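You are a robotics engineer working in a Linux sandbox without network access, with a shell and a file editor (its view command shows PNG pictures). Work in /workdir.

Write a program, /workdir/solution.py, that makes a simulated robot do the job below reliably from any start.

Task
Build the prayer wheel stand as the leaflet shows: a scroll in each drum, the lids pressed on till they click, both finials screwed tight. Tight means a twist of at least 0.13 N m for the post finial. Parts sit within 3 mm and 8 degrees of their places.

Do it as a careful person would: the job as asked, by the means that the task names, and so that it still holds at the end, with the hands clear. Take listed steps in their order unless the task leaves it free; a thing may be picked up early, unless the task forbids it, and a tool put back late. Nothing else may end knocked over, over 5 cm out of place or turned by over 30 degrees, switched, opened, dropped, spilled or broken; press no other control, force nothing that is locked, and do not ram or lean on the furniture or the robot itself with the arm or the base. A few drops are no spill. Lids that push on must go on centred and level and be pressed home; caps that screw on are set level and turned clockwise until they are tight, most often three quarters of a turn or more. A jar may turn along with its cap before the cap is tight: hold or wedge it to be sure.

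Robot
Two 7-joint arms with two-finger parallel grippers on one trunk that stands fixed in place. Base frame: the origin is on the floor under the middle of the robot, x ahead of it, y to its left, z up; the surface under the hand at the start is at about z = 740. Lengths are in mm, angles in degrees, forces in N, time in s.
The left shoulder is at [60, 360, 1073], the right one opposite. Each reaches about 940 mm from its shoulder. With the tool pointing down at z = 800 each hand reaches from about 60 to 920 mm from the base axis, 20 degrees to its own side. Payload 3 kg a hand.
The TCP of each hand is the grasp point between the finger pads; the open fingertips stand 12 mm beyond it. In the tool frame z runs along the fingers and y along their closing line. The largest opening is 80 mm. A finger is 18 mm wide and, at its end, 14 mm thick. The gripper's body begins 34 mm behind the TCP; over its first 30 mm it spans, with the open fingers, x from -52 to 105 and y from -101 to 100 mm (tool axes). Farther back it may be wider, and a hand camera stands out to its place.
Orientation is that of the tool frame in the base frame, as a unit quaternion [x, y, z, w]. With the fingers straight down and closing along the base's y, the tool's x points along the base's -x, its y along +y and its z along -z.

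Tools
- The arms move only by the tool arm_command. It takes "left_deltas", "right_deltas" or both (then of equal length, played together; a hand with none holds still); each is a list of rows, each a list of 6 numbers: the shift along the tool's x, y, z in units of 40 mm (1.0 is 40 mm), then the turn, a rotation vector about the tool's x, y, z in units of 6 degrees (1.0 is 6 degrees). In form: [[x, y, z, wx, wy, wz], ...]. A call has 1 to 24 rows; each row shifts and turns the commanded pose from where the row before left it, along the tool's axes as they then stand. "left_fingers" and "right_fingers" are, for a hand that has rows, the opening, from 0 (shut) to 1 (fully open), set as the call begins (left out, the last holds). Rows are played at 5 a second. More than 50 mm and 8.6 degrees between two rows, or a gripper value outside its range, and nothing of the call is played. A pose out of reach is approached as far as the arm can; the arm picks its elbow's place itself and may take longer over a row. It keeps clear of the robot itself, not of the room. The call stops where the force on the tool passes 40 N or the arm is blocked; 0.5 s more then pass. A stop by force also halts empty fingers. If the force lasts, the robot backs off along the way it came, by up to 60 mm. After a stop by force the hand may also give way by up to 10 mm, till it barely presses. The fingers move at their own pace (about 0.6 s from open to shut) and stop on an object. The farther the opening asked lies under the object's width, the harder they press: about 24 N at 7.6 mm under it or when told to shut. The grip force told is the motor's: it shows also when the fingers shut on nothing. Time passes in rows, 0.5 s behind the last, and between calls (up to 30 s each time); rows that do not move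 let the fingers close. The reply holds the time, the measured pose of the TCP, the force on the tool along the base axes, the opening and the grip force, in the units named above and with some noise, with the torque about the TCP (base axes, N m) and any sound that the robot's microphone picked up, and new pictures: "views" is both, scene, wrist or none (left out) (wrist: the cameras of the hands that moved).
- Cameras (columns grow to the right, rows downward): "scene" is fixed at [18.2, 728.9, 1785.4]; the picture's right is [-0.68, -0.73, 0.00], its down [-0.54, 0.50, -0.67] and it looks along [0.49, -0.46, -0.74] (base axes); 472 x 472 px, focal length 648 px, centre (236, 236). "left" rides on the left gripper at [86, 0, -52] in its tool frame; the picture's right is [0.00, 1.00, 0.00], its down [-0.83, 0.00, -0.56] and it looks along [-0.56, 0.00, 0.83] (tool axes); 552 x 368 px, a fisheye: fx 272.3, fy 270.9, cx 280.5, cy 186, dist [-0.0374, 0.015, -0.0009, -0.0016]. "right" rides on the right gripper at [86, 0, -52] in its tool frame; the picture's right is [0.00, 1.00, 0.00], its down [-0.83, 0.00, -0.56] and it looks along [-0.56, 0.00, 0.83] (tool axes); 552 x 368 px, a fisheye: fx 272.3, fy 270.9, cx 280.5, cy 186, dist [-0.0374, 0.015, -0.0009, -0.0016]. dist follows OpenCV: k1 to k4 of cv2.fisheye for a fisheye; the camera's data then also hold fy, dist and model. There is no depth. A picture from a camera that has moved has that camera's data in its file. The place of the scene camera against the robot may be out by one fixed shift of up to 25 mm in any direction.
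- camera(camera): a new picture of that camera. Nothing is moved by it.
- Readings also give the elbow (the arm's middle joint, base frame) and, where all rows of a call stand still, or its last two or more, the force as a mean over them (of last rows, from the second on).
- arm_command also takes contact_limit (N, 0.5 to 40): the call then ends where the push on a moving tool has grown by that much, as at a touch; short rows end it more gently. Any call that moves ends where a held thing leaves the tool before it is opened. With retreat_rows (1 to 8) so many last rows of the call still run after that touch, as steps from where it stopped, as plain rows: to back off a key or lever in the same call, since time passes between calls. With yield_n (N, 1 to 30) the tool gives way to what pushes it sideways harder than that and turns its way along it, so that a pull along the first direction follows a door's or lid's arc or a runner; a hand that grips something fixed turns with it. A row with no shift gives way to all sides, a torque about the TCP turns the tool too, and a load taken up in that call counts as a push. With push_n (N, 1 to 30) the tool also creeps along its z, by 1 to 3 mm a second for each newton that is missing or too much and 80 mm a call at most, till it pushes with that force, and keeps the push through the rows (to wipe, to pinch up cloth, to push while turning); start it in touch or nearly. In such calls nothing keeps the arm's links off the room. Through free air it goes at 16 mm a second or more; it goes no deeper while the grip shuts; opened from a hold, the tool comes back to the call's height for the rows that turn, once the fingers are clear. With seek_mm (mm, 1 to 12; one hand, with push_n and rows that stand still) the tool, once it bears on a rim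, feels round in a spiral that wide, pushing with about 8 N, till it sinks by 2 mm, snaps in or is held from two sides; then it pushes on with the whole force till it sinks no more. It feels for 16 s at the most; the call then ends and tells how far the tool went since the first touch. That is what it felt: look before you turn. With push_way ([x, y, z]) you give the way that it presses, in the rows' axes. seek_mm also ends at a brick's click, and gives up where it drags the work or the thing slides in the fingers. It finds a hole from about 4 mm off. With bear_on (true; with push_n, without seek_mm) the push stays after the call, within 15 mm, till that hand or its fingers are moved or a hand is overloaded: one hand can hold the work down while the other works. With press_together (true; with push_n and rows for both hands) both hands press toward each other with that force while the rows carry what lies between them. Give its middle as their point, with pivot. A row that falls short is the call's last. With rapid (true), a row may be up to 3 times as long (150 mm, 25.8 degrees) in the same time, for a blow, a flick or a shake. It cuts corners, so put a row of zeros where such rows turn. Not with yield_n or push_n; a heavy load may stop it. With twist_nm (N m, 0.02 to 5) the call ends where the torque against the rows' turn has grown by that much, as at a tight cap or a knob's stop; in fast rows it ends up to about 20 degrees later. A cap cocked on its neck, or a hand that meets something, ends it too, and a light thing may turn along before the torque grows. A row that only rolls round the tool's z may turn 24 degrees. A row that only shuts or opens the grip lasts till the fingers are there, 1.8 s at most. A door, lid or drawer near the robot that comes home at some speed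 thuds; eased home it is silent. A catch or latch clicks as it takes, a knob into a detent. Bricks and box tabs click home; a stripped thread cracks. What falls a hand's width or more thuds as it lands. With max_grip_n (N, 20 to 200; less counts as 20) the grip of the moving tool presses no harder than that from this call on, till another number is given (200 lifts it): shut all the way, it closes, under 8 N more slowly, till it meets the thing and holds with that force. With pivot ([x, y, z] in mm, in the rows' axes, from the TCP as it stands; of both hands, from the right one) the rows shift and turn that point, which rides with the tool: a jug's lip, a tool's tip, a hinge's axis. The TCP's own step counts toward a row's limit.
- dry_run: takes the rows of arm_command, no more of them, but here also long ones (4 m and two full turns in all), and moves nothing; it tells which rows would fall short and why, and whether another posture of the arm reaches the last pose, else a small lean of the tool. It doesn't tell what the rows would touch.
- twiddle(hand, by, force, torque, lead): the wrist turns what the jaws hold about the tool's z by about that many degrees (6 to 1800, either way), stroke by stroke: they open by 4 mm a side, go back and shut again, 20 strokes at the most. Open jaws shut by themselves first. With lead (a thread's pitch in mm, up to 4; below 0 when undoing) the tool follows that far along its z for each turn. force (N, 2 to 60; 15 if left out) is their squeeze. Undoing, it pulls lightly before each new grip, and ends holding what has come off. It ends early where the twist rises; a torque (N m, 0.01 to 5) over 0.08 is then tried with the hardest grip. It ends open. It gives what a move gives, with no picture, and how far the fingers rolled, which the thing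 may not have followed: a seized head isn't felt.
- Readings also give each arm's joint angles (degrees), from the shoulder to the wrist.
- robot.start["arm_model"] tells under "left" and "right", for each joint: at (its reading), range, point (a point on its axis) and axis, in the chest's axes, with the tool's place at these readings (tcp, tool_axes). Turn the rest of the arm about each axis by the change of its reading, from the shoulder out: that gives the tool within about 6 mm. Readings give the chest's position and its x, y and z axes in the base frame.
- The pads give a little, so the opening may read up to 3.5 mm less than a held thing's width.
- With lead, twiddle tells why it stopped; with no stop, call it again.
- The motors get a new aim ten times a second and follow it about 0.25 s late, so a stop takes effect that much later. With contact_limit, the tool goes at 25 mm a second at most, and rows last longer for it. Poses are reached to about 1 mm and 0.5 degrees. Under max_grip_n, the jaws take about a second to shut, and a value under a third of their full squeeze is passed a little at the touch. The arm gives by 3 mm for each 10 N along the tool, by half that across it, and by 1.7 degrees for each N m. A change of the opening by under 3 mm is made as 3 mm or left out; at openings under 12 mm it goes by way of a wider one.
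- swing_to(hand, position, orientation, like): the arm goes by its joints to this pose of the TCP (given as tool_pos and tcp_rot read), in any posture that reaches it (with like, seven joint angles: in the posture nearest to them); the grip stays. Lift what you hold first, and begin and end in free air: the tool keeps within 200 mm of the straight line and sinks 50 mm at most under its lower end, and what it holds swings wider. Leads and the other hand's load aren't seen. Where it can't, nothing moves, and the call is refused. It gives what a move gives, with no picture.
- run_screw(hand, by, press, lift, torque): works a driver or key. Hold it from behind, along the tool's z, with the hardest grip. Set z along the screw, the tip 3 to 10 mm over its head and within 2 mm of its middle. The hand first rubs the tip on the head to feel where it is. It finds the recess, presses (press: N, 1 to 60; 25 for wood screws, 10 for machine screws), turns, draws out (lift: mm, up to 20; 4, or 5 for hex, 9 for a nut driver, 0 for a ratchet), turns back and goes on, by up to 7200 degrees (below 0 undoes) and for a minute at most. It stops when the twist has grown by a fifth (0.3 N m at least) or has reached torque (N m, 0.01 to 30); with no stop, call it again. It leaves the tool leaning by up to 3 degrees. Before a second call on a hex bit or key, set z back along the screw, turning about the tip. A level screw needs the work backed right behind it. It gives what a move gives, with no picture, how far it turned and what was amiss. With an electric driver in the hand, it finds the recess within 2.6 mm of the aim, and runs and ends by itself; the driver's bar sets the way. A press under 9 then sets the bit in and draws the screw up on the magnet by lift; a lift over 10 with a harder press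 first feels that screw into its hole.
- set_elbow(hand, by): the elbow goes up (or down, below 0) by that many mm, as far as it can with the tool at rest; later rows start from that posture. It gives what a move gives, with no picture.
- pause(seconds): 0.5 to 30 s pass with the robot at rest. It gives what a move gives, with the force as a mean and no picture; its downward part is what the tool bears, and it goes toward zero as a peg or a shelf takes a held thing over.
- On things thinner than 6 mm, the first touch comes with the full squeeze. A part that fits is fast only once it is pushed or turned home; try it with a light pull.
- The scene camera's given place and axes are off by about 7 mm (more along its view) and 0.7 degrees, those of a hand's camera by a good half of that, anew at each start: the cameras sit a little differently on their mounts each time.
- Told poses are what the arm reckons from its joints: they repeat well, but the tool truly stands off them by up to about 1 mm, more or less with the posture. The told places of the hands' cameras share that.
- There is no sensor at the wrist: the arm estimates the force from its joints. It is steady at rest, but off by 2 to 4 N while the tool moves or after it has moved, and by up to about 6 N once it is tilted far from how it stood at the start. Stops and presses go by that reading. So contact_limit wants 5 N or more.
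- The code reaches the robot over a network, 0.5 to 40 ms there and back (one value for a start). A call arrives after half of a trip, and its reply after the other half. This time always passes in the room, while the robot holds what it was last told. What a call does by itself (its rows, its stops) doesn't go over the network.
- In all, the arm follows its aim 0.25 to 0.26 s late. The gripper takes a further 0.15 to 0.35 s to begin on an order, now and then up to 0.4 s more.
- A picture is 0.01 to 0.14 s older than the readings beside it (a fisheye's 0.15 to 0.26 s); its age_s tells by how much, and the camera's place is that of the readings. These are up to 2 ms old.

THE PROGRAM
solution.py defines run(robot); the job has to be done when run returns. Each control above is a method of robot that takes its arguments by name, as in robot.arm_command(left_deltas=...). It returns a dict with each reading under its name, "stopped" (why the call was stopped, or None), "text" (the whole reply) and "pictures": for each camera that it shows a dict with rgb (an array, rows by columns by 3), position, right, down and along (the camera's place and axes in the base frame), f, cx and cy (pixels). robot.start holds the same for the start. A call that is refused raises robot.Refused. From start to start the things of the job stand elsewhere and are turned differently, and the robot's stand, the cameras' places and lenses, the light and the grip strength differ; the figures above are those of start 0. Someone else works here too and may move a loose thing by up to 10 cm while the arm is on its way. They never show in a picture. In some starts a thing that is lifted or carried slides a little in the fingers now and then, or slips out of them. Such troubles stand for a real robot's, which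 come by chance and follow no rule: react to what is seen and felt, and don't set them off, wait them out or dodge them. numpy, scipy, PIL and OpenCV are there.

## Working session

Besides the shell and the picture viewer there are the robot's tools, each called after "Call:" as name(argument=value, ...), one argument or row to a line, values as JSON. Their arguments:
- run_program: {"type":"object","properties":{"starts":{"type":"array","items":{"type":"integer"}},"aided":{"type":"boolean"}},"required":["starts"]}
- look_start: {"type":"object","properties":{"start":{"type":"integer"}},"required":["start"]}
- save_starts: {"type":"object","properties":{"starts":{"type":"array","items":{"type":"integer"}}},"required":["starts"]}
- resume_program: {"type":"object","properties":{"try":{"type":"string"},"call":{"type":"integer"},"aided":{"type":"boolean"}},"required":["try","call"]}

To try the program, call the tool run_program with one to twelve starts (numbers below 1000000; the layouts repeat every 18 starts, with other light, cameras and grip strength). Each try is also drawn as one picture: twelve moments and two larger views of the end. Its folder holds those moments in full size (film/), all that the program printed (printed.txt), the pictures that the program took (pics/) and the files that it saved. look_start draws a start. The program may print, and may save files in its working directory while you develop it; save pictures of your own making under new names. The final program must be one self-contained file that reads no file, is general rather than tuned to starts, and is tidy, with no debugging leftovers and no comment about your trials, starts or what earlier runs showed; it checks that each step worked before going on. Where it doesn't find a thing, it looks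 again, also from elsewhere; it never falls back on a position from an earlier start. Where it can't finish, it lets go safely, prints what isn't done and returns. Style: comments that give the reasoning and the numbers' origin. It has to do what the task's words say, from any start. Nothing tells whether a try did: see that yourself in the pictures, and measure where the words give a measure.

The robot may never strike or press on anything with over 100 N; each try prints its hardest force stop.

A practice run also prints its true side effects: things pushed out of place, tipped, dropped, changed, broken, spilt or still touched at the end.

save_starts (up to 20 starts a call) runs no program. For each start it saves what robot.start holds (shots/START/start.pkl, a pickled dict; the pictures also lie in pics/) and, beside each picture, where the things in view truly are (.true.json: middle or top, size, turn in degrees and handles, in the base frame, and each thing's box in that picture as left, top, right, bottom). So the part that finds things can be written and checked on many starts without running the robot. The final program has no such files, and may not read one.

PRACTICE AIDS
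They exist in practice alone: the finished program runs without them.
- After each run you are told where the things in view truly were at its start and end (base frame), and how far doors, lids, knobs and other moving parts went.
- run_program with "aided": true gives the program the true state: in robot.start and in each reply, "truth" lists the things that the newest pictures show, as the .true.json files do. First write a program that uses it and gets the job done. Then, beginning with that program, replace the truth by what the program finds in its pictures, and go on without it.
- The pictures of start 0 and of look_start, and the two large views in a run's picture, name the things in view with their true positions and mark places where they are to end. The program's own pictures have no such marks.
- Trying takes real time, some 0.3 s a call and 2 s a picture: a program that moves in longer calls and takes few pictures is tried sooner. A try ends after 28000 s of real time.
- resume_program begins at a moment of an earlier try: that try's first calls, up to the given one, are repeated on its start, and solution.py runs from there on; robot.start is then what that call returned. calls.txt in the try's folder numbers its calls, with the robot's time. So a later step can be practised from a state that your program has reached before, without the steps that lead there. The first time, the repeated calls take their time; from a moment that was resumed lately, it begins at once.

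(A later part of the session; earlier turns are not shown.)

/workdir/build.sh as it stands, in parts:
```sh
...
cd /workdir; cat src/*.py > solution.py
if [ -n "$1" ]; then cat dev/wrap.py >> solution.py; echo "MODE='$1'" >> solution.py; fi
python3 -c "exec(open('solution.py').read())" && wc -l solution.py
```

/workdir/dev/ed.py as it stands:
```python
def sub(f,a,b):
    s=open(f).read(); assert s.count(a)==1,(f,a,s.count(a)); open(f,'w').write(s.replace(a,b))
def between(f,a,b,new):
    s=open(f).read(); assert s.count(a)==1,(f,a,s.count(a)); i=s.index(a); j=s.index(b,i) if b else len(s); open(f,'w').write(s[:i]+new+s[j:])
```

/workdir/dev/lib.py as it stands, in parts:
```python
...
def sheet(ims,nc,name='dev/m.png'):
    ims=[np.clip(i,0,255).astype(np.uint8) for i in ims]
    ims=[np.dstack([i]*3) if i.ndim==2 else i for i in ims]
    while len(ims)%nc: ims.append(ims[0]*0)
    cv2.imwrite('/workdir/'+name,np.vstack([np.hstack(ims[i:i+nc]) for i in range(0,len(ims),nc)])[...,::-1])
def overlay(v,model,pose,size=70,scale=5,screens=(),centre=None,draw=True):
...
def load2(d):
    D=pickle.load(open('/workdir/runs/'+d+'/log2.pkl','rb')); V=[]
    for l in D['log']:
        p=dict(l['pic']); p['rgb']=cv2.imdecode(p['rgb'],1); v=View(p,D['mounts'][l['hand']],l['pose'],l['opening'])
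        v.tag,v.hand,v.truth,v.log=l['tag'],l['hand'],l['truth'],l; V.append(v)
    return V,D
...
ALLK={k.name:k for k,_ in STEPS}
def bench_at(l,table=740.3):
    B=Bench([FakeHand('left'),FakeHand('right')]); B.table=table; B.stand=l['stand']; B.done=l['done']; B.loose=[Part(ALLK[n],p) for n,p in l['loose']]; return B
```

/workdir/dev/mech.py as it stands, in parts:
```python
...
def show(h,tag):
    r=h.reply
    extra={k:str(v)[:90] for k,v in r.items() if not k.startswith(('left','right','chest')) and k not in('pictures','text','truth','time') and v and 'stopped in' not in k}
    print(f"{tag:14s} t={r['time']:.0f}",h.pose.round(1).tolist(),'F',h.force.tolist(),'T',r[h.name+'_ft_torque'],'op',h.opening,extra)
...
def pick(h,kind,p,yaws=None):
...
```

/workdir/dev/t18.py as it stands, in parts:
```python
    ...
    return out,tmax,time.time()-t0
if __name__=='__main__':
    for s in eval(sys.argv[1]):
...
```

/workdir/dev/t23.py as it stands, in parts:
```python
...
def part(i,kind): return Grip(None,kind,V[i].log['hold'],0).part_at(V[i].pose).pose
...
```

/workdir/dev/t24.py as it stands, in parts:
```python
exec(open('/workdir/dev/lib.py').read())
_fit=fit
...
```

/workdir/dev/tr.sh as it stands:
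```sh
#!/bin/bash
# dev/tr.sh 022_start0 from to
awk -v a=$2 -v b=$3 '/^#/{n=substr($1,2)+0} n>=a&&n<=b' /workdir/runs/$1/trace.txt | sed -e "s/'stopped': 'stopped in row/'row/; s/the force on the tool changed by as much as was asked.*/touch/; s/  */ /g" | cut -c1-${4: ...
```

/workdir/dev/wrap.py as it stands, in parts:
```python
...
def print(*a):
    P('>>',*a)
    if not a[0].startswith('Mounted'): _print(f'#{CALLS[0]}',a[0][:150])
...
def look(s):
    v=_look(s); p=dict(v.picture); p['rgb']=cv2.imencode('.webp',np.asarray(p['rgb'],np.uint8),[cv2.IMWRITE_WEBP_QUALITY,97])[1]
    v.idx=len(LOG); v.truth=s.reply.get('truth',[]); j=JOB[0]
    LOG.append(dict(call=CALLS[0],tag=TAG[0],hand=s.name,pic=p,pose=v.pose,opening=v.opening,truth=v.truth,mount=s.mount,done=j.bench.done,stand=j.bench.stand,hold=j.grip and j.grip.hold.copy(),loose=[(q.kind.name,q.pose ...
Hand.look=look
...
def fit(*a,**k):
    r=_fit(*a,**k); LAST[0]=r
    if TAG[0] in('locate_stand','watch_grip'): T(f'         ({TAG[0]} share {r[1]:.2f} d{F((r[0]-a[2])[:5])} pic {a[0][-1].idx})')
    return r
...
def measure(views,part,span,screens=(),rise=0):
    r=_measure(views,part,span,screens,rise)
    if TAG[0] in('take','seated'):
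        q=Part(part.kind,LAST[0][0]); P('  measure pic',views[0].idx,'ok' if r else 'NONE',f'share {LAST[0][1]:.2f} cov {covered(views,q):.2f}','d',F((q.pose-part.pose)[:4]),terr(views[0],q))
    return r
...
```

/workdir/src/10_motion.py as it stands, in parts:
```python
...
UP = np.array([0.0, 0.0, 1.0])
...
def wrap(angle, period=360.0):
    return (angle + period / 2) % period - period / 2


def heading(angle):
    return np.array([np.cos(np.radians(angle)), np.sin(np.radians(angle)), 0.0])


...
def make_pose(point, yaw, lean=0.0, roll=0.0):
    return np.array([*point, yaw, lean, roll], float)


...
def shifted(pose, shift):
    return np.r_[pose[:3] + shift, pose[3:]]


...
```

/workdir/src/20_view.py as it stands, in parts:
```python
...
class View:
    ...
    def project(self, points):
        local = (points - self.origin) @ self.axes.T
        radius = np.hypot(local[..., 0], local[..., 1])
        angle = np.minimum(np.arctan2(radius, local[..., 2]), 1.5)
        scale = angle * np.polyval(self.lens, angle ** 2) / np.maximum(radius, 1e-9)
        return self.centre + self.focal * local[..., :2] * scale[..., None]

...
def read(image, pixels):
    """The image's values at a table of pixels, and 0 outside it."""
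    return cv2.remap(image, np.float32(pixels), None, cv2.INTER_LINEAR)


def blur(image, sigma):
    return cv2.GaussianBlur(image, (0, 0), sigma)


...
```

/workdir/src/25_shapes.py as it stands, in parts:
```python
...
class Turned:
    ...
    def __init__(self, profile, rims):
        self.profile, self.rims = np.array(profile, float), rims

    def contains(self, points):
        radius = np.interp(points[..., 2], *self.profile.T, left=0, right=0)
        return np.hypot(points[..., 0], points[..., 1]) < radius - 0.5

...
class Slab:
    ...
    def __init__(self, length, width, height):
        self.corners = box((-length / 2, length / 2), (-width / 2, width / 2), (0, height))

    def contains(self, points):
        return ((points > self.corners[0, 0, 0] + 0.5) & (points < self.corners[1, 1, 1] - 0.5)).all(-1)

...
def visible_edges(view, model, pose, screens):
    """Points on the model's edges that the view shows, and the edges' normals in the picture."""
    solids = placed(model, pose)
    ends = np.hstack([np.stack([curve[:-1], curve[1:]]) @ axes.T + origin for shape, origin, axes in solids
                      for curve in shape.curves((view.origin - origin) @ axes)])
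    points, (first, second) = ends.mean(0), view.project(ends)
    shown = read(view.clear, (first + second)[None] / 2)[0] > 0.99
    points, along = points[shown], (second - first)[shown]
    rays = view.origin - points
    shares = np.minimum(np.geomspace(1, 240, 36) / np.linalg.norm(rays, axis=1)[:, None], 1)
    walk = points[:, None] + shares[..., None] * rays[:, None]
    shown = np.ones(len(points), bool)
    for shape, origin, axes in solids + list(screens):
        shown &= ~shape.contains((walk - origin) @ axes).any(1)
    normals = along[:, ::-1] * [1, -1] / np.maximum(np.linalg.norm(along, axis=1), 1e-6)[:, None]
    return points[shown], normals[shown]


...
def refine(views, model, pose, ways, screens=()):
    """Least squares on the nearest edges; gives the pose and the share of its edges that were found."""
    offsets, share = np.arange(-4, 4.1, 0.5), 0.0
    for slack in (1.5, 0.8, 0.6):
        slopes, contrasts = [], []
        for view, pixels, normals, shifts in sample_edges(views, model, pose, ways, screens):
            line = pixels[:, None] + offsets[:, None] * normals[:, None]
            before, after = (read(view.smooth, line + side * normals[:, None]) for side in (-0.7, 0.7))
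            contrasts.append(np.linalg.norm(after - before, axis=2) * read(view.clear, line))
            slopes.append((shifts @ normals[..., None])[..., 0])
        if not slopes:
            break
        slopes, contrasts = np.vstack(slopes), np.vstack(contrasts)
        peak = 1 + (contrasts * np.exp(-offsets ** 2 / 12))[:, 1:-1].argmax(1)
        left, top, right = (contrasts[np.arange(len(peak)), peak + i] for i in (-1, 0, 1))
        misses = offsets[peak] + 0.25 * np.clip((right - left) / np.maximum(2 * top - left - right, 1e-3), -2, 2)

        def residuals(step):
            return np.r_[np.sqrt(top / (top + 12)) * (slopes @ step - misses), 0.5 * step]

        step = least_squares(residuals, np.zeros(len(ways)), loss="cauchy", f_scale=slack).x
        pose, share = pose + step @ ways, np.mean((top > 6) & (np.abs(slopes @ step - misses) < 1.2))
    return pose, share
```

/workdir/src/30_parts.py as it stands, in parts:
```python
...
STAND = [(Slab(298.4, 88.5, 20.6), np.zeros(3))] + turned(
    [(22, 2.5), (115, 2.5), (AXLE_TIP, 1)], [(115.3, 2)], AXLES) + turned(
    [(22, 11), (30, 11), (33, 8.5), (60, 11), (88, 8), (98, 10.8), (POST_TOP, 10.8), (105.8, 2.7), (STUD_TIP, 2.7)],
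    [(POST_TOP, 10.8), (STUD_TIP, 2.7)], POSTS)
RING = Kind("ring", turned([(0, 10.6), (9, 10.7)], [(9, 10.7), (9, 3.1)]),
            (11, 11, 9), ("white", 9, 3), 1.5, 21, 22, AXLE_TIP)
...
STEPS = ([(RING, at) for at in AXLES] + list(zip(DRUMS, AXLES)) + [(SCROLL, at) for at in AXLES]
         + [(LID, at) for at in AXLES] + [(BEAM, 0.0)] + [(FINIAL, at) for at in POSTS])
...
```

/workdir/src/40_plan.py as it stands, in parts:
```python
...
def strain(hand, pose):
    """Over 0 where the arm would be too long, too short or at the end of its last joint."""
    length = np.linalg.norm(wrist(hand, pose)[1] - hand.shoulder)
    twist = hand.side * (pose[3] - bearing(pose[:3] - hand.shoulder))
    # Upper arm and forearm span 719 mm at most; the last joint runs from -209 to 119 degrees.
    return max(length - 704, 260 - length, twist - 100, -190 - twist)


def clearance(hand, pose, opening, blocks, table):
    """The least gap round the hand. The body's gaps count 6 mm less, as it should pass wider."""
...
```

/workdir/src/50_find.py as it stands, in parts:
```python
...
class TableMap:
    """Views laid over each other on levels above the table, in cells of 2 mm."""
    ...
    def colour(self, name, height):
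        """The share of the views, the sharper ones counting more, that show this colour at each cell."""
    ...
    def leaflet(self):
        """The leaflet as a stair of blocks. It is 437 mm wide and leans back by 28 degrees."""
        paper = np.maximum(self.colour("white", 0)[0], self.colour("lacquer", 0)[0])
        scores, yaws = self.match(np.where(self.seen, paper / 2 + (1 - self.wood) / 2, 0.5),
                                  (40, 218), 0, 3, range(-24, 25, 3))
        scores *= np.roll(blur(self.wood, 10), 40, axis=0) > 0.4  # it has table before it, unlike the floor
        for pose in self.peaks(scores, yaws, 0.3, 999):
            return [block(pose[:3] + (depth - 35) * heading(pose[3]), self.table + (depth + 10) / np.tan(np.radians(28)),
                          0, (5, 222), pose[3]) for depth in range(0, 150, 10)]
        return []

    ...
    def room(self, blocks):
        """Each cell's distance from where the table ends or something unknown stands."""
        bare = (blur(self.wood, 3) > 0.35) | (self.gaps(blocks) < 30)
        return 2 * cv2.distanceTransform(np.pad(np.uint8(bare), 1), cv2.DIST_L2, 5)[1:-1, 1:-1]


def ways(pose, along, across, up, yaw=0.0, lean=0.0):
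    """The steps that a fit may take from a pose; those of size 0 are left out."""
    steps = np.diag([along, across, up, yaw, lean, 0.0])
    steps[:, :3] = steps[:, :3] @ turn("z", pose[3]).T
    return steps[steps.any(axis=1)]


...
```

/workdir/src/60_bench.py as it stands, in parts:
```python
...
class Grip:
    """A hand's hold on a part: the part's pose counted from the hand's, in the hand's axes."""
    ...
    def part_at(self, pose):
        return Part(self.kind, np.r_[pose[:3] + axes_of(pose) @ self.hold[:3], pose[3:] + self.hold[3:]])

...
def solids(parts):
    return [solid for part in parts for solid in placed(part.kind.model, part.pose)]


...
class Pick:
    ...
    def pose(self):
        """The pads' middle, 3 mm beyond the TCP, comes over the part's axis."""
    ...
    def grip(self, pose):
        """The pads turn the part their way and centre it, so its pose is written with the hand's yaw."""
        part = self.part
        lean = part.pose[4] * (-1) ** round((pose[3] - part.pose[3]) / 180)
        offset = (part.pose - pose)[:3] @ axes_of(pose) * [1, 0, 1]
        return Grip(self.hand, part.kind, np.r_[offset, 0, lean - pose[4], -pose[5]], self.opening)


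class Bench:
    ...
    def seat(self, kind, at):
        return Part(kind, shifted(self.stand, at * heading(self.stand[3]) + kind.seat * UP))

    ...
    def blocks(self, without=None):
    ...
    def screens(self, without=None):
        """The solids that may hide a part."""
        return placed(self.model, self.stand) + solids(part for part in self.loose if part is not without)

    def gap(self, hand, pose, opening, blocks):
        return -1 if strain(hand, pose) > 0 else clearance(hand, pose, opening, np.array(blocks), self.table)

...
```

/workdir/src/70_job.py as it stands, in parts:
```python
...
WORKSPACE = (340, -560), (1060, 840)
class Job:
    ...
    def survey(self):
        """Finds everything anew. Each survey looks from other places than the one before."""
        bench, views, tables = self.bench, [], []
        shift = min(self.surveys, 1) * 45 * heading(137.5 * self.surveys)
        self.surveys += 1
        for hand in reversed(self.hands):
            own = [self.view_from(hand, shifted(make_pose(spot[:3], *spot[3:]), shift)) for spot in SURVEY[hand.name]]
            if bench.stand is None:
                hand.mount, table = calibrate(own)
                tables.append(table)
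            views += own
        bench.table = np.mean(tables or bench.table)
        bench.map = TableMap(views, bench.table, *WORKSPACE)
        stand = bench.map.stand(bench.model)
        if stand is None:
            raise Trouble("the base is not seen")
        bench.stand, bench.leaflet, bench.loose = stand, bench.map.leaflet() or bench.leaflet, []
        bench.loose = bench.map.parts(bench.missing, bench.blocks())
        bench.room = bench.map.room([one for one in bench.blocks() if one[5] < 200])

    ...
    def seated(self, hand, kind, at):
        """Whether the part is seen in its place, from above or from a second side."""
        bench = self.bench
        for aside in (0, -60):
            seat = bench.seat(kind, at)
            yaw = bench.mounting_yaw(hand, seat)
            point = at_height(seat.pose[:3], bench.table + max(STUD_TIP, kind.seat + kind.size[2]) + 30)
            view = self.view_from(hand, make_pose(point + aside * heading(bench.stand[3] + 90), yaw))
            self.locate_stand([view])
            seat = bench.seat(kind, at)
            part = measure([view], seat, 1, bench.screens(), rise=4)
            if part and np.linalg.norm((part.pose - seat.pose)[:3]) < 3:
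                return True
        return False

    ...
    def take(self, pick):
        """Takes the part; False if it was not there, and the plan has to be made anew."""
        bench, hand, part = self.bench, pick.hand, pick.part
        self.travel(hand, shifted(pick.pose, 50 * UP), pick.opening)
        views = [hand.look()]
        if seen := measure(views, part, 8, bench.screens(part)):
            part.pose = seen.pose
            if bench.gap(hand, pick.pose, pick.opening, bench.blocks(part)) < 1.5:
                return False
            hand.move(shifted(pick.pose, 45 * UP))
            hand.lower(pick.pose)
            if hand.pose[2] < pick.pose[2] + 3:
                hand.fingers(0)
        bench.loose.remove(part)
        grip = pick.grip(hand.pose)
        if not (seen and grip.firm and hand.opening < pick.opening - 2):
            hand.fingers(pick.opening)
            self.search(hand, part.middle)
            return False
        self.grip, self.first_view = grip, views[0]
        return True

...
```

```bash
cd /workdir && cat > dev/show.py <<'E'
exec(open('/workdir/dev/lib.py').read())
# show.py run i j k ... : pictures with the believed stand, held part and loose parts drawn in
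def drawn(v,scale=1.45):
    im=np.clip(cv2.resize(v.rgb,None,fx=scale,fy=scale,interpolation=cv2.INTER_CUBIC),0,255).astype(np.uint8); l=v.log
    if l['stand'] is not None and DRAW:
        B=bench_at(l); held=[]
        if l['hold'] is not None: held=[Grip(None,ALLK[l['kind']] if 'kind' in l else STEPS[B.done][0],l['hold'],0).part_at(v.pose)]
        for m,p,sc,c in [(STAND,B.stand,solids(B.mounted+B.loose+held),(0,255,255))]+[(q.kind.model,q.pose,(),(0,255,0)) for q in held+B.loose]:
            pts,_=visible_edges(v,m,p,sc)
            for x in (v.project(pts) if len(pts) else []): cv2.circle(im,tuple(np.int32(((x+.5)*scale-.5)*16)),13,c,-1,cv2.LINE_AA,4)
    cv2.putText(im,f"{l['call']} {l['tag']}",(5,20),0,0.6,(255,255,255),2); return im
DRAW=not os.environ.get('NODRAW')
if __name__=='__main__':
    ims=[]
    for a in sys.argv[1:]:
        if 'start' in a: V,D=load2(a)
        else: ims.append(drawn(V[int(a)],1.45 if len(sys.argv)<8 else 1))
    sheet(ims,2 if len(sys.argv)<8 else 3)
E
python3 dev/show.py 022_start0 99 100; dev/tr.sh 022_start1 57 180 170| grep -v '(\|stand\|held'; echo;  dev/tr.sh 022_start2 57 81 170; dev/tr.sh 022_start2 140 162 170;  dev/tr.sh 022_start2 270 356 170
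```

```text
#58 measure pic 22 ok share 0.89 cov 0.86 d [0.1 -1.2 -1.6 0.0] true-est [0.5 1.4 0.8]
#58 seated
#58 >> Mounted the ring.
#58 take ring [781.1 357.8 740.3 0.0 0.0] left [-155 0] t 116
#61 measure pic 23 NONE share 0.34 cov 0.00 d [-8.0 -5.0 0.0 0.0] true-est [-72.1 -31.7 21.2]
#62 SEARCH [781.1 357.8 744.8]
#69 NOT TAKEN op 79.9 miss [0.2 0.3 126.3 224.6] j [24 48 -32 83 28 57 55]
#69 take ring [814.4 267.1 740.3 0.0 0.0] left [-45 0] t 135
#72 measure pic 27 ok share 0.92 cov 1.00 d [0.1 0.2 0.0 0.0] true-est [0.5 0.7 -0.8]
#75 taken op 21.0 miss [0.0 0.4 0.2 -0.2] j [13 65 -10 64 12 52 -43]
#76 hold [-0.3 -0.0 -13.0 0.0 0.0 0.0] change [-0.6 -0.0 0.7 0.0 0.0 0.0]
#84 threaded: off seat [-0.0 -0.3 52.5 -0.0] F [0.7, 1.1, 0.2]
#88 measure pic 31 ok share 0.95 cov 0.87 d [-0.2 2.5 4.5 0.0] true-est [0.0 -2.2 -5.3]
#90 measure pic 32 ok share 0.91 cov 0.91 d [-2.8 3.5 7.4 0.0] true-est [2.5 -3.3 -8.3]
#90 NOT SEATED
#90 >> Trouble with the ring: the ring is not seen in its place.
#133 measure pic 51 ok share 0.91 cov 0.89 d [-0.3 1.3 3.0 0.0] true-est [0.1 -1.2 -3.8]
#135 measure pic 52 ok share 0.96 cov 0.89 d [-2.4 2.7 5.9 0.0] true-est [2.0 -2.9 -6.7]
#135 NOT SEATED
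#135 take ring [750.6 -75.1 740.3 0.0 0.0] right [60 0] t 205
#139 measure pic 53 ok share 0.93 cov 1.00 d [0.0 -0.1 0.0 0.0] true-est [1.4 -0.8 -0.8]
#142 taken op 20.4 miss [0.1 0.7 -0.4 -0.3] j [32 62 -13 70 15 50 -44]
#147 set down [700.0 -90.0 753.8 59.9 0.0 0.0] as [700.3 -90.1 740.3 59.8 0.0]
#147 take ring [700.3 -90.1 740.3 59.8 0.0] left [-75 0] t 263
#153 measure pic 54 ok share 0.95 cov 1.00 d [0.7 -0.7 0.0 0.0] true-est [-0.1 0.8 -0.8]
#153 NOT TAKEN op 35.4 miss [-0.6 0.5 49.8 0.1] j [33 65 5 56 -5 60 -38]
#153 take ring [701.1 -90.8 740.3 59.8 0.0] right [65 0] t 289
#159 measure pic 55 ok share 0.90 cov 1.00 d [-0.9 1.0 0.0 0.0] true-est [0.9 -0.1 -0.8]
#162 taken op 20.6 miss [0.2 -0.1 -0.0 -0.0] j [35 53 -14 88 17 41 -52]
#167 set down [700.0 -90.0 753.8 59.9 0.0 0.0] as [700.0 -89.5 740.3 59.9 0.0]
#167 take ring [700.0 -89.5 740.3 59.9 0.0] left [-75 0] t 302
#174 measure pic 56 ok share 0.95 cov 1.00 d [0.8 -0.7 0.0 0.0] true-est [0.3 0.2 -0.8]
#174 NOT TAKEN op 35.4 miss [-0.9 1.5 50.1 -0.2] j [32 64 5 56 -5 59 -38]
#174 take ring [700.7 -90.2 740.3 59.9 0.0] right [65 0] t 328
#179 measure pic 57 ok share 0.95 cov 1.00 d [-1.0 1.0 0.0 0.0] true-est [1.3 -0.8 -0.8]

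#57 stand [650.61 249.90 740.61 -90.04] change [-0.1 -0.3 0.0 0.1] [[650.0, 250.0, 805.0]]
#57 measure pic 22 ok share 0.87 cov 0.92 d [0.3 5.9 10.0 0.0] true-est [0.1 -4.8 -11.1]
 (locate_stand share 0.70 d[0.4 -0.3 0.0 -0.1 0.0] pic 23)
#59 stand [650.97 249.64 740.61 -90.15] change [0.4 -0.3 0.0 -0.1] [[650.0, 250.0, 805.0]]
#59 measure pic 23 ok share 1.00 cov 0.91 d [-0.3 1.3 0.9 0.0] true-est [0.1 0.1 -2.0]
#59 seated
#59 >> Mounted the ring.
#59 take ring [664.7 16.5 740.6 0.0 0.0] left [-40 0] t 114
#62 measure pic 24 ok share 0.97 cov 1.00 d [1.3 -0.8 0.0 0.0] true-est [-0.0 0.3 -1.1]
#65 taken op 20.9 miss [0.1 -0.6 -0.1 0.1] j [33 52 -4 88 5 40 -13]
#66 hold [-1.0 0.2 -12.5 0.0 -0.0 0.1] change [-0.5 0.2 0.9 0.0 0.0 0.0]
 (watch_grip share 0.95 d[0.0 0.2 -0.6 0.0 -1.0] pic 26)
#69 held true-est [-0.4 -0.5 -1.7] 
 (locate_stand share 0.65 d[0.0 0.0 0.0 0.0 0.0] pic 26)
#69 stand [650.99 249.67 740.61 -90.15] change [0.0 0.0 0.0 0.0] [[650.0, 250.0, 805.0]]
 (watch_grip share 0.95 d[0.2 0.3 -0.0 0.0 -1.2] pic 27)
#72 held true-est [-0.4 -0.1 -1.6] 
 (locate_stand share 0.69 d[-0.2 0.1 0.0 0.1 0.0] pic 27)
#72 stand [650.77 249.78 740.61 -90.03] change [-0.2 0.1 0.0 0.1] [[650.0, 250.0, 805.0]]
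#74 threaded: off seat [0.6 -0.3 52.7 -0.1] F [-1.7, -3.0, -0.1]
 (locate_stand share 0.79 d[-0.4 -1.1 0.0 -0.0 0.0] pic 28)
#78 stand [650.36 248.70 740.61 -90.07] change [-0.4 -1.1 0.0 -0.0] [[650.0, 250.0, 805.0]]
#78 measure pic 28 ok share 0.78 cov 0.86 d [0.3 5.1 8.5 0.0] true-est [0.4 -4.8 -9.6]
 (locate_stand share 0.71 d[0.8 0.4 0.0 -0.1 0.0] pic 29)
#80 stand [651.13 249.09 740.61 -90.20] change [0.8 0.4 0.0 -0.1] [[650.0, 250.0, 805.0]]
#80 measure pic 29 ok share 0.93 cov 0.91 d [-1.2 1.8 3.5 0.0] true-est [1.1 -1.9 -4.6]
#80 NOT SEATED
#80 >> Trouble with the ring: the ring is not seen in its place.
#143 measure pic 50 ok share 1.00 cov 1.00 d [0.3 0.4 0.0 0.0] true-est [-0.2 0.5 -1.1]
#146 taken op 20.3 miss [-0.2 0.1 -0.3 0.1] j [37 68 6 57 -7 55 -37]
#147 hold [-0.5 0.6 -12.2 0.0 0.0 0.0] change [-0.6 0.6 1.0 0.0 0.0 0.0]
 (watch_grip share 0.95 d[-0.4 0.2 -0.1 0.0 -0.8] pic 52)
#150 held true-est [-1.0 0.4 -1.5] 
 (locate_stand share 0.73 d[0.8 0.4 0.0 -0.2 0.0] pic 52)
#150 stand [651.34 249.30 740.61 -90.26] change [0.8 0.4 0.0 -0.2] [[650.0, 250.0, 805.0]]
 (watch_grip share 0.95 d[-0.4 0.2 -0.1 0.0 -1.0] pic 53)
#153 held true-est [-0.3 0.0 -1.7] 
 (locate_stand share 0.71 d[-0.7 0.2 0.0 0.2 0.0] pic 53)
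#153 stand [650.68 249.53 740.61 -90.03] change [-0.7 0.2 0.0 0.2] [[650.0, 250.0, 805.0]]
#155 threaded: off seat [0.6 0.2 59.3 -0.1] F [-2.2, -2.2, -0.1]
 (locate_stand share 0.76 d[0.2 -0.6 0.0 -0.1 0.0] pic 54)
#159 stand [650.89 248.92 740.61 -90.08] change [0.2 -0.6 0.0 -0.1] [[650.0, 250.0, 805.0]]
#159 measure pic 54 ok share 0.88 cov 0.90 d [-0.1 3.8 5.3 0.0] true-est [-0.7 -2.8 -6.4]
 (locate_stand share 0.76 d[0.4 0.6 0.0 -0.2 0.0] pic 55)
#161 stand [651.31 249.48 740.61 -90.26] change [0.4 0.6 0.0 -0.2] [[650.0, 250.0, 805.0]]
#161 measure pic 55 ok share 0.96 cov 0.91 d [-1.2 2.4 3.4 0.0] true-est [0.2 -1.9 -4.5]
#161 NOT SEATED
#161 >> Trouble with the ring: the ring is not seen in its place.
#272 held true-est [-1.4 -1.3 -0.9] 
 (locate_stand share 0.58 d[0.6 1.1 0.0 -0.2 0.0] pic 93)
#272 stand [651.04 249.86 740.61 -90.21] change [0.6 1.1 0.0 -0.2] [[650.0, 250.0, 805.0]]
 (watch_grip share 0.83 d[-0.3 0.2 0.7 0.0 -0.3] pic 94)
#275 held true-est [-0.7 -1.6 -1.2] 
 (locate_stand share 0.61 d[-0.1 0.2 0.0 0.1 0.0] pic 94)
#275 stand [650.98 250.08 740.61 -90.12] change [-0.1 0.2 0.0 0.1] [[650.0, 250.0, 805.0]]
#277 threaded: off seat [0.1 0.1 23.1 -0.0] F [-2.9, -0.8, 1.7]
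 (locate_stand share 0.71 d[-0.3 0.2 0.0 0.0 0.0] pic 95)
#281 stand [650.72 250.23 740.61 -90.09] change [-0.3 0.2 0.0 0.0] [[650.0, 250.0, 805.0]]
#281 measure pic 95 ok share 0.96 cov 0.92 d [0.1 -1.0 0.7 0.0] true-est [0.1 -0.2 -1.3]
#281 seated
#281 >> Mounted the scroll.
#281 take scroll [455.6 311.3 740.6 0.0 0.0] left [-45 0] t 508
#283 measure pic 96 ok share 0.81 cov 1.00 d [0.4 -0.0 0.0 0.0] true-est [-0.9 -0.2 -0.6]
#286 taken op 38.9 miss [0.4 0.1 -0.3 -0.0] j [19 17 -8 154 16 9 -50]
#287 hold [-1.2 -0.1 -36.0 0.0 -0.1 -0.0] change [-0.9 -0.1 0.7 0.0 0.0 0.0]
 (watch_grip share 0.88 d[0.0 0.9 -0.0 0.0 -1.5] pic 98)
#290 held true-est [-0.3 -1.1 -1.3] 
 (locate_stand share 0.46 d[1.6 -1.0 0.0 -0.1 0.0] pic 98)
 (locate_stand share 0.45 d[1.6 -1.0 0.0 -0.1 0.0] pic 98)
#290 >> Trouble with the scroll: the base is not where it was.
#293 arm_command {'contact_limit': 7} [631.3 499.2 777.3] F [-4.3 -1.7 0.9] op 38.9 {'row 5 (left hand): touch
#294 set down [631.0 499.5 776.6 -30.1 0.1 0.0] as [630.3 499.8 740.6 -30.3 -0.0]
#336 survey: table 740.61 stand [650.7 249.8 740.6 -90.1] leaf [347.0 612.0 1.0 0.0] missing [] mounts ['[0.17 -3.14 -0.89 0.23 0.01 0.05]', '[2.85 -4.37 1.30 0.00 0.14 -
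#336 take scroll [764.1 333.7 740.6 0.0 0.0] left [-140 0] t 602
#339 measure pic 117 ok share 0.82 cov 1.00 d [0.0 -0.2 0.0 0.0] true-est [-0.1 0.6 -0.6]
#342 taken op 39.1 miss [0.7 0.2 -0.1 0.1] j [2 50 1 87 -1 43 -137]
#343 hold [-0.5 -0.0 -36.0 0.0 -0.0 -0.1] change [-1.1 -0.0 0.9 0.0 0.0 0.0]
 (watch_grip share 0.83 d[-0.2 0.4 0.6 0.0 -0.7] pic 119)
#346 held true-est [-0.7 -1.1 -0.8] 
 (locate_stand share 0.51 d[1.5 -0.9 0.0 -0.3 0.0] pic 119)
#346 stand [652.20 248.83 740.61 -90.43] change [1.5 -0.9 0.0 -0.3] [[650.0, 250.0, 805.0]]
 (watch_grip share 0.80 d[-0.1 0.1 0.3 0.0 -0.2] pic 120)
#349 held true-est [-0.5 -0.8 -1.2] 
 (locate_stand share 0.62 d[-1.2 0.6 0.0 0.6 0.0] pic 120)
#349 stand [650.99 249.45 740.61 -89.85] change [-1.2 0.6 0.0 0.6] [[650.0, 250.0, 805.0]]
#351 threaded: off seat [1.1 -0.1 22.4 -0.3] F [-2.5, -1.7, 1.1]
 (locate_stand share 0.71 d[-0.1 -0.6 0.0 -0.2 0.0] pic 121)
#355 stand [650.85 248.86 740.61 -90.03] change [-0.1 -0.6 0.0 -0.2] [[650.0, 250.0, 805.0]]
#355 measure pic 121 ok share 0.96 cov 0.90 d [1.0 -0.2 0.4 0.0] true-est [-0.9 0.3 -1.0]
#355 seated
#355 >> Mounted the scroll.
#355 >> Trouble with the scroll: no scroll can be taken.
#355 >> Trouble with the scroll: the left hand has no free way.
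#355 >> Trouble with the scroll: the left hand has no free way.
#355 >> Trouble with the scroll: the left hand has no free way.
#355 >> Trouble with the scroll: the left hand has no free way.
#355 >> While clearing the hands: the left hand has no free way.
#355 >> Not mounted: scroll, lid, lid, lid, beam, finial, finial.
#355 real 1276 s; pics 122
```

View /workdir/dev/m.png

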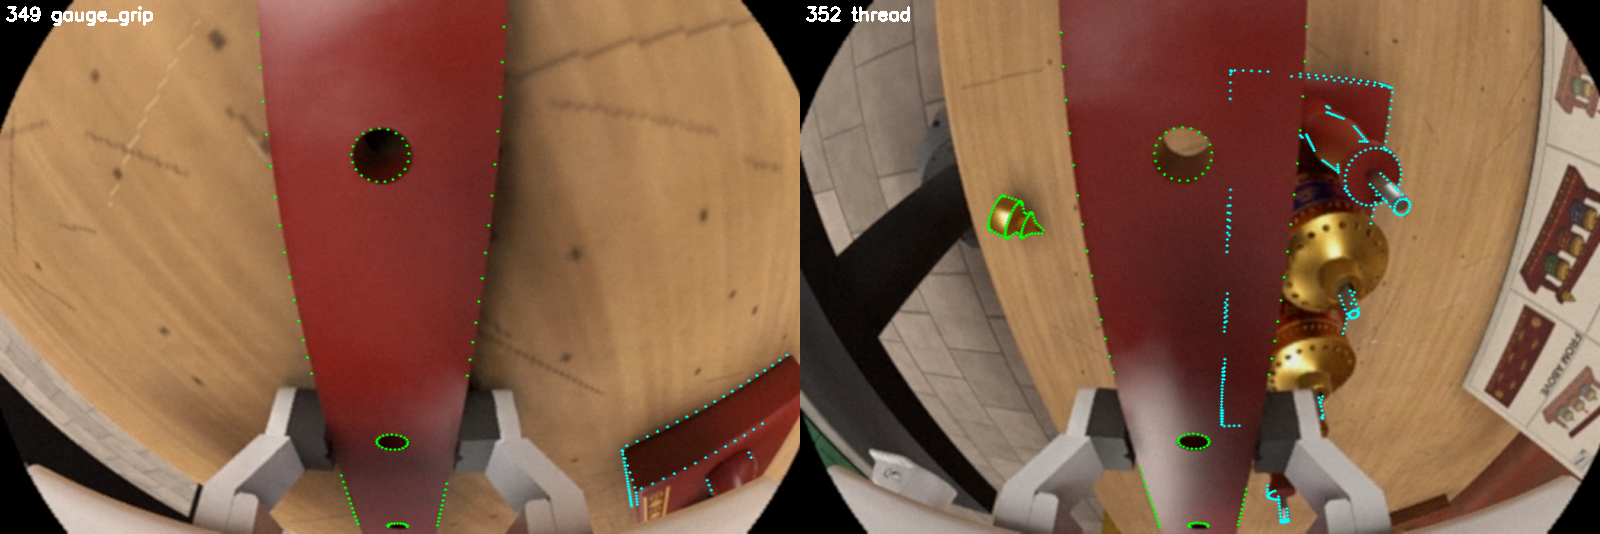

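```bash
cd /workdir; tail -qn1 runs/022*/trace.txt; cat > dev/t25.py <<'E'
exec(open('/workdir/dev/lib.py').read())
ims=[]
for d,idx in (('022_start2',(22,23,28,24)),('022_start1',(31,32,27,53))):
    V,D=load2(d)
    for i in idx:
        v=V[i]; B=bench_at(v.log)
        if v.tag=='seated': B.stand=np.r_[[t['centre'] for t in v.truth if 'base' in t['name']][0][:2],740,-90,0,0]; p=B.seat(*STEPS[B.done]).pose
        else: p=make_pose(min((np.array(t['centre']) for t in v.truth),key=lambda c:np.linalg.norm(c[:2]-v.pose[:2]))*[1,1,0]+740*UP,0)
        ims.append(overlay(v,RING.model,p,size=40,scale=5))
sheet(ims,4)
V,D=load2('022_start2'); S=[v for v in V if v.tag=='survey']; ims=[]
for k in range(0,len(S),18):
    M=TableMap(S[k:k+18],740.6,*WORKSPACE); L=M.leaflet(); print(L and L[0])
    paper=np.maximum(M.colour("white", 0)[0], M.colour("lacquer", 0)[0]); ims.append(np.where(M.seen, paper / 2 + (1 - M.wood) / 2, 0.5)[::-1,::-1]*255)
sheet(ims,2,'dev/m2.png')
E
python3 dev/t25.py
```

```text
#584  real 1026 s; pics 187
#978  real 1536 s; pics 279
#355  real 1276 s; pics 122
#576  real 1070 s; pics 172
[835.19 321.66   0.99  -0.1    5.   222.     0.   759.41]
[833.19 319.66   0.99  -0.1    5.   222.     0.   759.41]
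[835.19 321.66   0.99  -0.1    5.   222.     0.   759.41]
[347.   612.     1.     0.     5.   222.     0.   759.41]
```

View /workdir/dev/m.png

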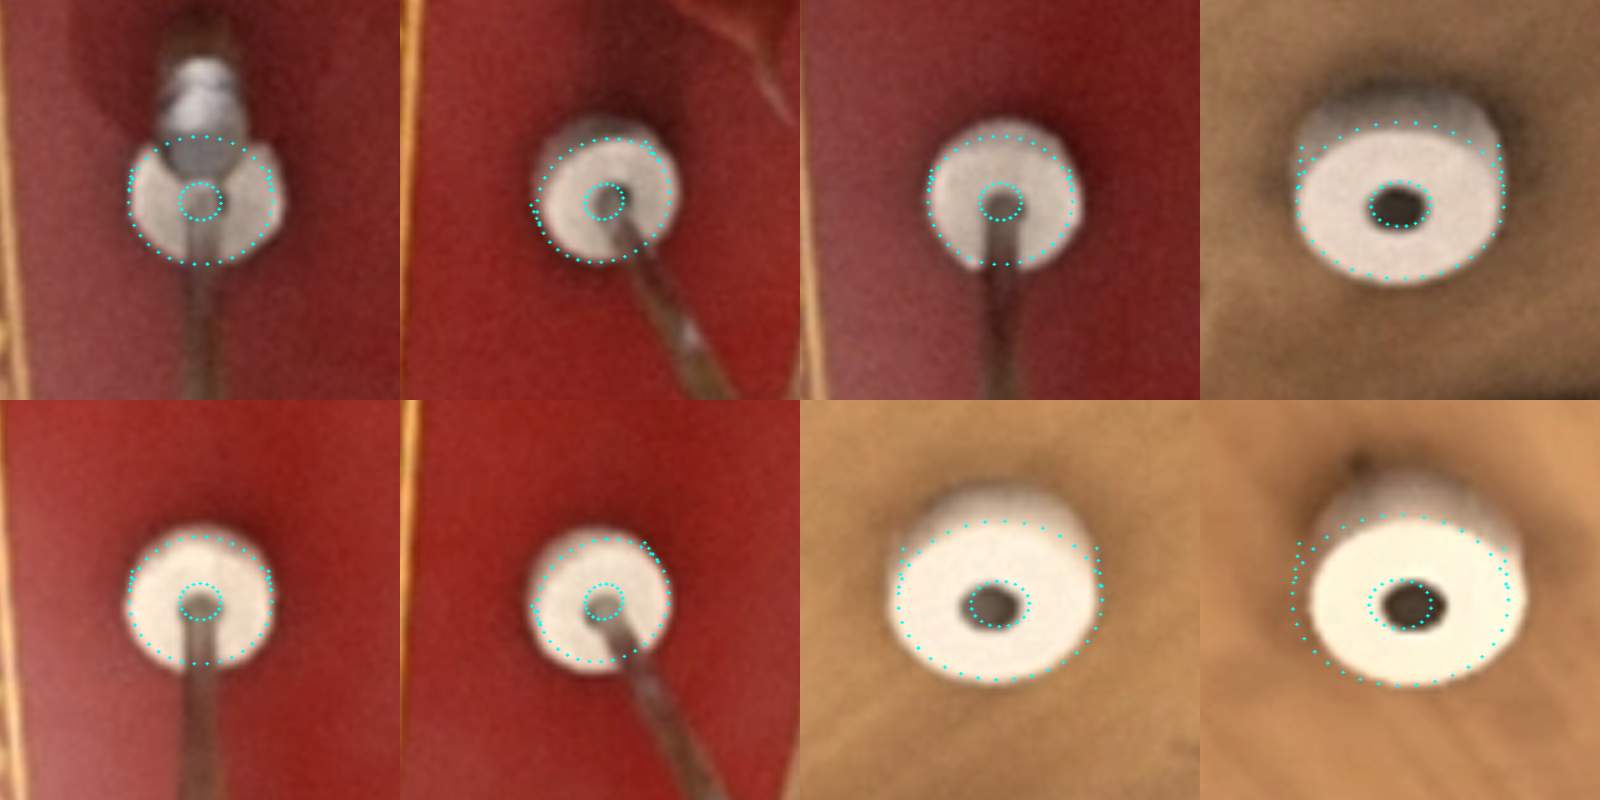

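View /workdir/dev/m2.png

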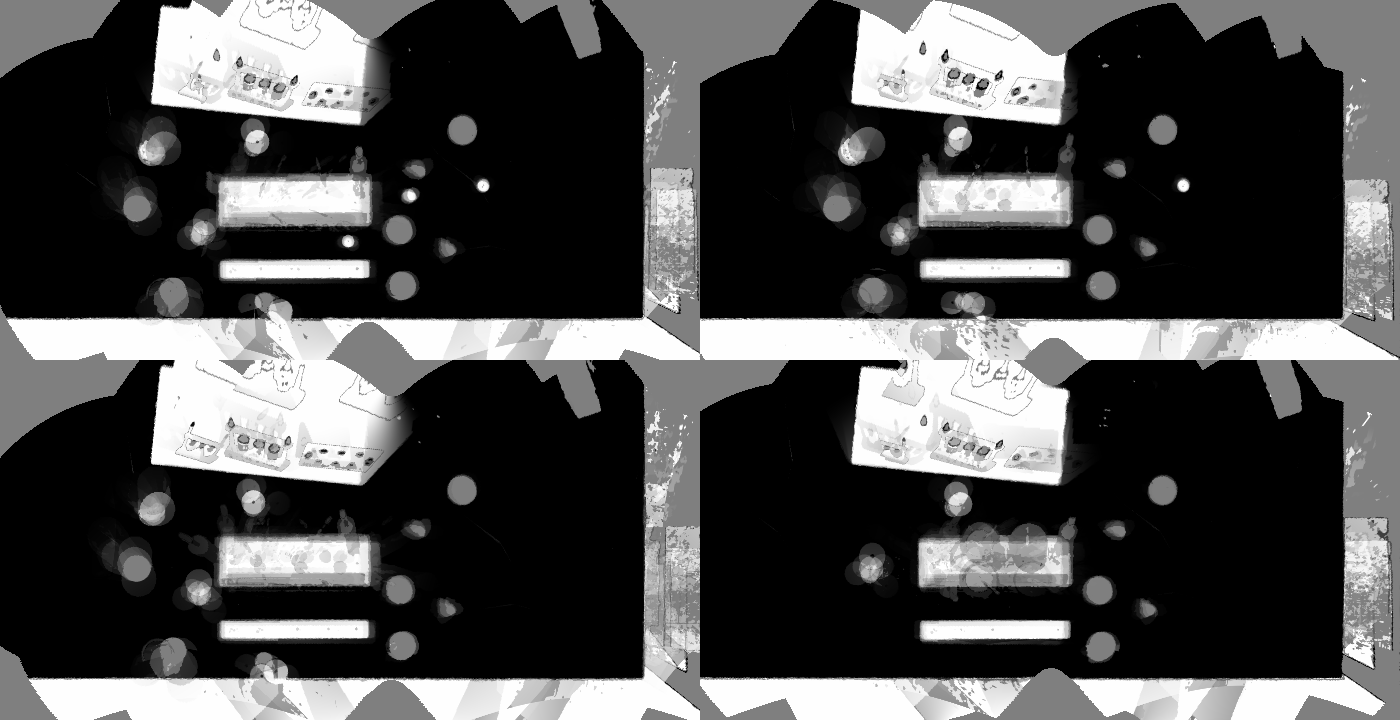

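```bash
cd /workdir && grep -h "left the tool\|SLID\|slipped\|SEARCH" runs/022*/trace.txt | cut -c1-170; dev/tr.sh 022_start0 512 575 170 | grep -v '(\|stand'
python3 - <<'E'
exec(open('/workdir/dev/ed.py').read())
f='src/25_shapes.py'
sub(f,'''        self.profile, self.rims = np.array(profile, float), rims
''','''        self.profile, self.rims = np.array(profile, float), rims
        self.extent = np.hypot(*self.profile.T).max()
''')
sub(f,'''(-width / 2, width / 2), (0, height))
''','''(-width / 2, width / 2), (0, height))
        self.extent = np.linalg.norm(self.corners[1, 1, 1])
''')
between(f,'    rays = view.origin - points\n','    normals = along','''    lengths = np.linalg.norm(view.origin - points, axis=1)[:, None]
    rays = (view.origin - points) / lengths
    walk = points[:, None] + np.minimum(np.r_[np.geomspace(1, 24, 16), 30:300:6], lengths)[..., None] * rays[:, None]
    shown = np.ones(len(points), bool)
    for shape, origin, axes in solids + list(screens):
        near = shown & (np.linalg.norm(np.cross(origin - points, rays), axis=1) < shape.extent)
        shown[near] = ~shape.contains((walk[near] - origin) @ axes).any(1)
''')
sub(f,'''    """Least squares on the nearest edges; gives the pose and the share of its edges that were found."""
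    offsets, share = np.arange(-4, 4.1, 0.5), 0.0''','''    """Least squares on the nearest edges, within one step of each way; with the share of edges that were found."""
    offsets, gone, share = np.arange(-4, 4.1, 0.5), np.zeros(len(ways)), 0.0''')
sub(f,'''        step = least_squares(residuals, np.zeros(len(ways)), loss="cauchy", f_scale=slack).x
        pose, share = pose + step @ ways, np.mean((top > 6) & (np.abs(slopes @ step - misses) < 1.2))''','''        step = least_squares(residuals, 0 * gone, bounds=(-1 - gone, 1 - gone), loss="cauchy", f_scale=slack).x
        pose, gone = pose + step @ ways, np.clip(gone + step, -0.99, 0.99)
        share = np.mean((top > 6) & (np.abs(slopes @ step - misses) < 1.2))''')
sub('src/50_find.py','''        scores *= np.roll(blur(self.wood, 10), 40, axis=0) > 0.4  # it has table before it, unlike the floor''','''        scores *= np.pad(blur(self.wood, 10), ((40, 0), (0, 0)))[:-40] > 0.4  # it has table before it, unlike the floor''')
sub('src/60_bench.py','''        return -1 if strain(hand, pose) > 0 else clearance(hand, pose, opening, np.array(blocks), self.table)''','''        """The room that the hand has in this pose; little reach to spare counts as little room."""
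        spare = 3 - strain(hand, pose) / 2
        return spare if spare < 0 else min(spare, clearance(hand, pose, opening, np.array(blocks), self.table))''')
sub('src/70_job.py','''            part.pose = seen.pose
            if bench.gap(hand, pick.pose, pick.opening, bench.blocks(part)) < 1.5:
                return False''','''            moved, part.pose = np.abs(seen.pose - part.pose).max() > 2.5, seen.pose
            if moved and bench.gap(hand, pick.pose, pick.opening, bench.blocks(part)) < 1.5:
                return False''')
sub('src/70_job.py','bench.map.leaflet() or bench.leaflet','bench.leaflet or bench.map.leaflet()')
sub('src/70_job.py','measure([view], seat, 1, bench.screens(), rise=4)','measure([view], seat, 0.5, bench.screens(), rise=4)')
sub('dev/wrap.py',"hold=j.grip and j.grip.hold.copy(),","hold=j.grip and j.grip.hold.copy(),kind=j.grip and j.grip.kind.name,")
E
cat > dev/t26.py <<'E'
exec(open('/workdir/dev/lib.py').read())
import collections
R=collections.defaultdict(list); rng=np.random.default_rng(0); t0=time.time()
for d in sys.argv[1:]:
    V,D=load2(d); base=None
    for n,v in enumerate(V):
        if v.tag not in('thread','seated'): continue
        B=bench_at(v.log,D['table']); kind,at=STEPS[B.done]
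        base=([t['centre'] for t in v.truth if 'base' in t['name']] or [base])[0]
        held=[Grip(None,kind,v.log['hold'],0).part_at(v.pose)] if v.log['hold'] is not None else []
        sc=solids(B.mounted+B.loose+held+([B.seat(kind,at)] if v.tag=='seated' else []))
        p=B.stand; q,s=fit([v],STAND,p,ways(p,4,4,0,4/3),sc)
        p2=shifted(p,rng.uniform(12,80)*heading(rng.uniform(0,360))); B2=copy(B); B2.stand=p2
        s2=fit([v],STAND,p2,ways(p,4,4,0,4/3),solids(B2.mounted+B.loose+held))[1]
        R[(v.tag,kind.name[-6:].replace('e drum','drum').replace('d drum','drum').replace('n drum','drum'),v.tag=='thread' and V[n-1].tag=='thread')].append([q[0]-base[0],q[1]-base[1],q[3]+90,s,s2])
        if v.tag=='seated':
            B.stand=q; seat=B.seat(kind,at); m=measure([v],seat,.5,B.screens(),4)
            R[('seat',kind.name[-4:])].append([*(m.pose-seat.pose)[:3],m.share,0] if m else [9,9,9,0,0])
for k in sorted(R): a=np.array(R[k]); print(k,len(a),'mean',a.mean(0),'maxabs',np.abs(a[:,:3]).max(0),'min share',a[:,3].min().round(2),'max false',a[:,4].max().round(2))
print(time.time()-t0)
E
python3 dev/t26.py 022_start{0,1,2,4}
```

```text
#72       arm_command {'contact_limit': 7} [700.4 150.5 836.3] F [0.1 -0.2 1.4] op 5.1 {'stopped': 'stopped in row 10 (left hand): the held thing left the tool; the comma
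#522      arm_command {} [700.0 400.6 835.6] F [-0.3 0.6 0.0] op 14.4 {'stopped': 'stopped in row 4 (left hand): the held thing left the tool; the commanded pose is now t
#522  >> Trouble with the beam: the left hand was stopped: stopped in row 4 (left hand): the held thing left the tool; the commanded pose is now the measured one.
#62   SEARCH [781.1 357.8 744.8]
#616    held true-est [-0.1 -1.1 -0.7] SLID [-1.6 0.2 -0.0 0.0 -3.3 0.0]
#264    held true-est [0.2 0.0 -0.6] SLID [-1.4 0.1 0.3 0.0 -3.1 0.0]
#514 take beam [700.1 400.4 740.2 -30.3 0.0] left [-30 0] t 906
#517 measure pic 163 ok share 0.98 cov 1.00 d [0.2 -0.2 0.0 -0.0] true-est [-0.3 -0.3 -0.2]
#520 taken op 32.0 miss [-0.2 -0.3 0.1 0.0] j [12 46 -16 103 21 34 -47]
#521 hold [0.3 0.4 -13.8 -0.0 -0.1 0.1] change [0.3 0.4 -0.2 -0.0 0.0 0.0]
#564 take beam [697.7 399.3 740.2 -29.6 0.0] left [-30 0] t 1005
#567 measure pic 183 ok share 1.00 cov 1.00 d [0.5 -0.1 0.0 -0.0] true-est [-0.2 -0.2 -0.2]
#570 taken op 32.0 miss [-0.1 0.3 -0.5 0.1] j [14 46 -18 103 23 34 -48]
#571 hold [0.5 0.4 -13.1 -0.1 0.0 -0.1] change [0.3 0.4 -0.1 -0.1 0.0 0.0]
#574 held true-est [0.1 -0.4 0.1] 
('seat', 'drum') 12 mean [-0.    0.55 -0.05  0.78  0.  ] maxabs [1.01 1.01 0.85] min share 0.7 max false 0.0
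('seat', 'lid') 9 mean [0.31 0.55 0.42 0.74 0.  ] maxabs [0.83 1.01 1.55] min share 0.69 max false 0.0
('seat', 'ring') 27 mean [-0.19  0.74  0.88  0.91  0.  ] maxabs [0.95 1.01 2.82] min share 0.8 max false 0.0
('seat', 'roll') 11 mean [1.01 0.59 1.14 0.88 0.  ] maxabs [9. 9. 9.] min share 0.0 max false 0.0
('seated', 'drum', False) 12 mean [ 0.45 -0.77 -0.1   0.75  0.32] maxabs [0.84 2.24 0.31] min share 0.7 max false 0.53
('seated', 'lid', False) 9 mean [ 0.58 -0.82 -0.38  0.71  0.26] maxabs [2.17 1.8  0.89] min share 0.67 max false 0.32
('seated', 'ring', False) 27 mean [ 0.43 -0.86 -0.11  0.76  0.27] maxabs [1.68 1.9  0.34] min share 0.67 max false 0.56
('seated', 'scroll', False) 11 mean [ 0.6  -0.91 -0.13  0.72  0.31] maxabs [1.01 2.5  0.36] min share 0.67 max false 0.41
('thread', 'beam', False) 14 mean [-0.06 -0.4  -0.15  0.68  0.27] maxabs [1.04 1.28 0.35] min share 0.62 max false 0.81
('thread', 'beam', True) 10 mean [ 0.53 -0.26 -0.18  0.3   0.39] maxabs [2.59 1.05 0.37] min share 0.0 max false 1.0
('thread', 'drum', False) 12 mean [ 0.7  -0.55 -0.24  0.69  0.32] maxabs [2.11 1.58 0.85] min share 0.59 max false 0.43
('thread', 'drum', True) 12 mean [ 0.47 -0.43 -0.    0.64  0.27] maxabs [1.19 1.75 0.21] min share 0.54 max false 0.43
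('thread', 'lid', False) 9 mean [ 0.6  -0.77 -0.18  0.66  0.35] maxabs [1.22 1.81 0.57] min share 0.59 max false 0.46
('thread', 'lid', True) 9 mean [ 0.36 -1.01 -0.2   0.64  0.29] maxabs [0.98 2.13 0.57] min share 0.53 max false 0.4
('thread', 'ring', False) 12 mean [ 0.63 -0.62 -0.11  0.72  0.3 ] maxabs [1.37 1.68 0.34] min share 0.64 max false 0.49
('thread', 'ring', True) 12 mean [ 0.26 -0.65 -0.09  0.7   0.26] maxabs [0.72 1.57 0.22] min share 0.64 max false 0.43
('thread', 'scroll', False) 12 mean [ 1.03 -0.73 -0.23  0.65  0.34] maxabs [2.75 2.28 1.12] min share 0.48 max false 0.41
('thread', 'scroll', True) 11 mean [ 0.49 -0.43  0.01  0.67  0.34] maxabs [1.05 2.26 0.31] min share 0.59 max false 0.63
23.691314220428467
```

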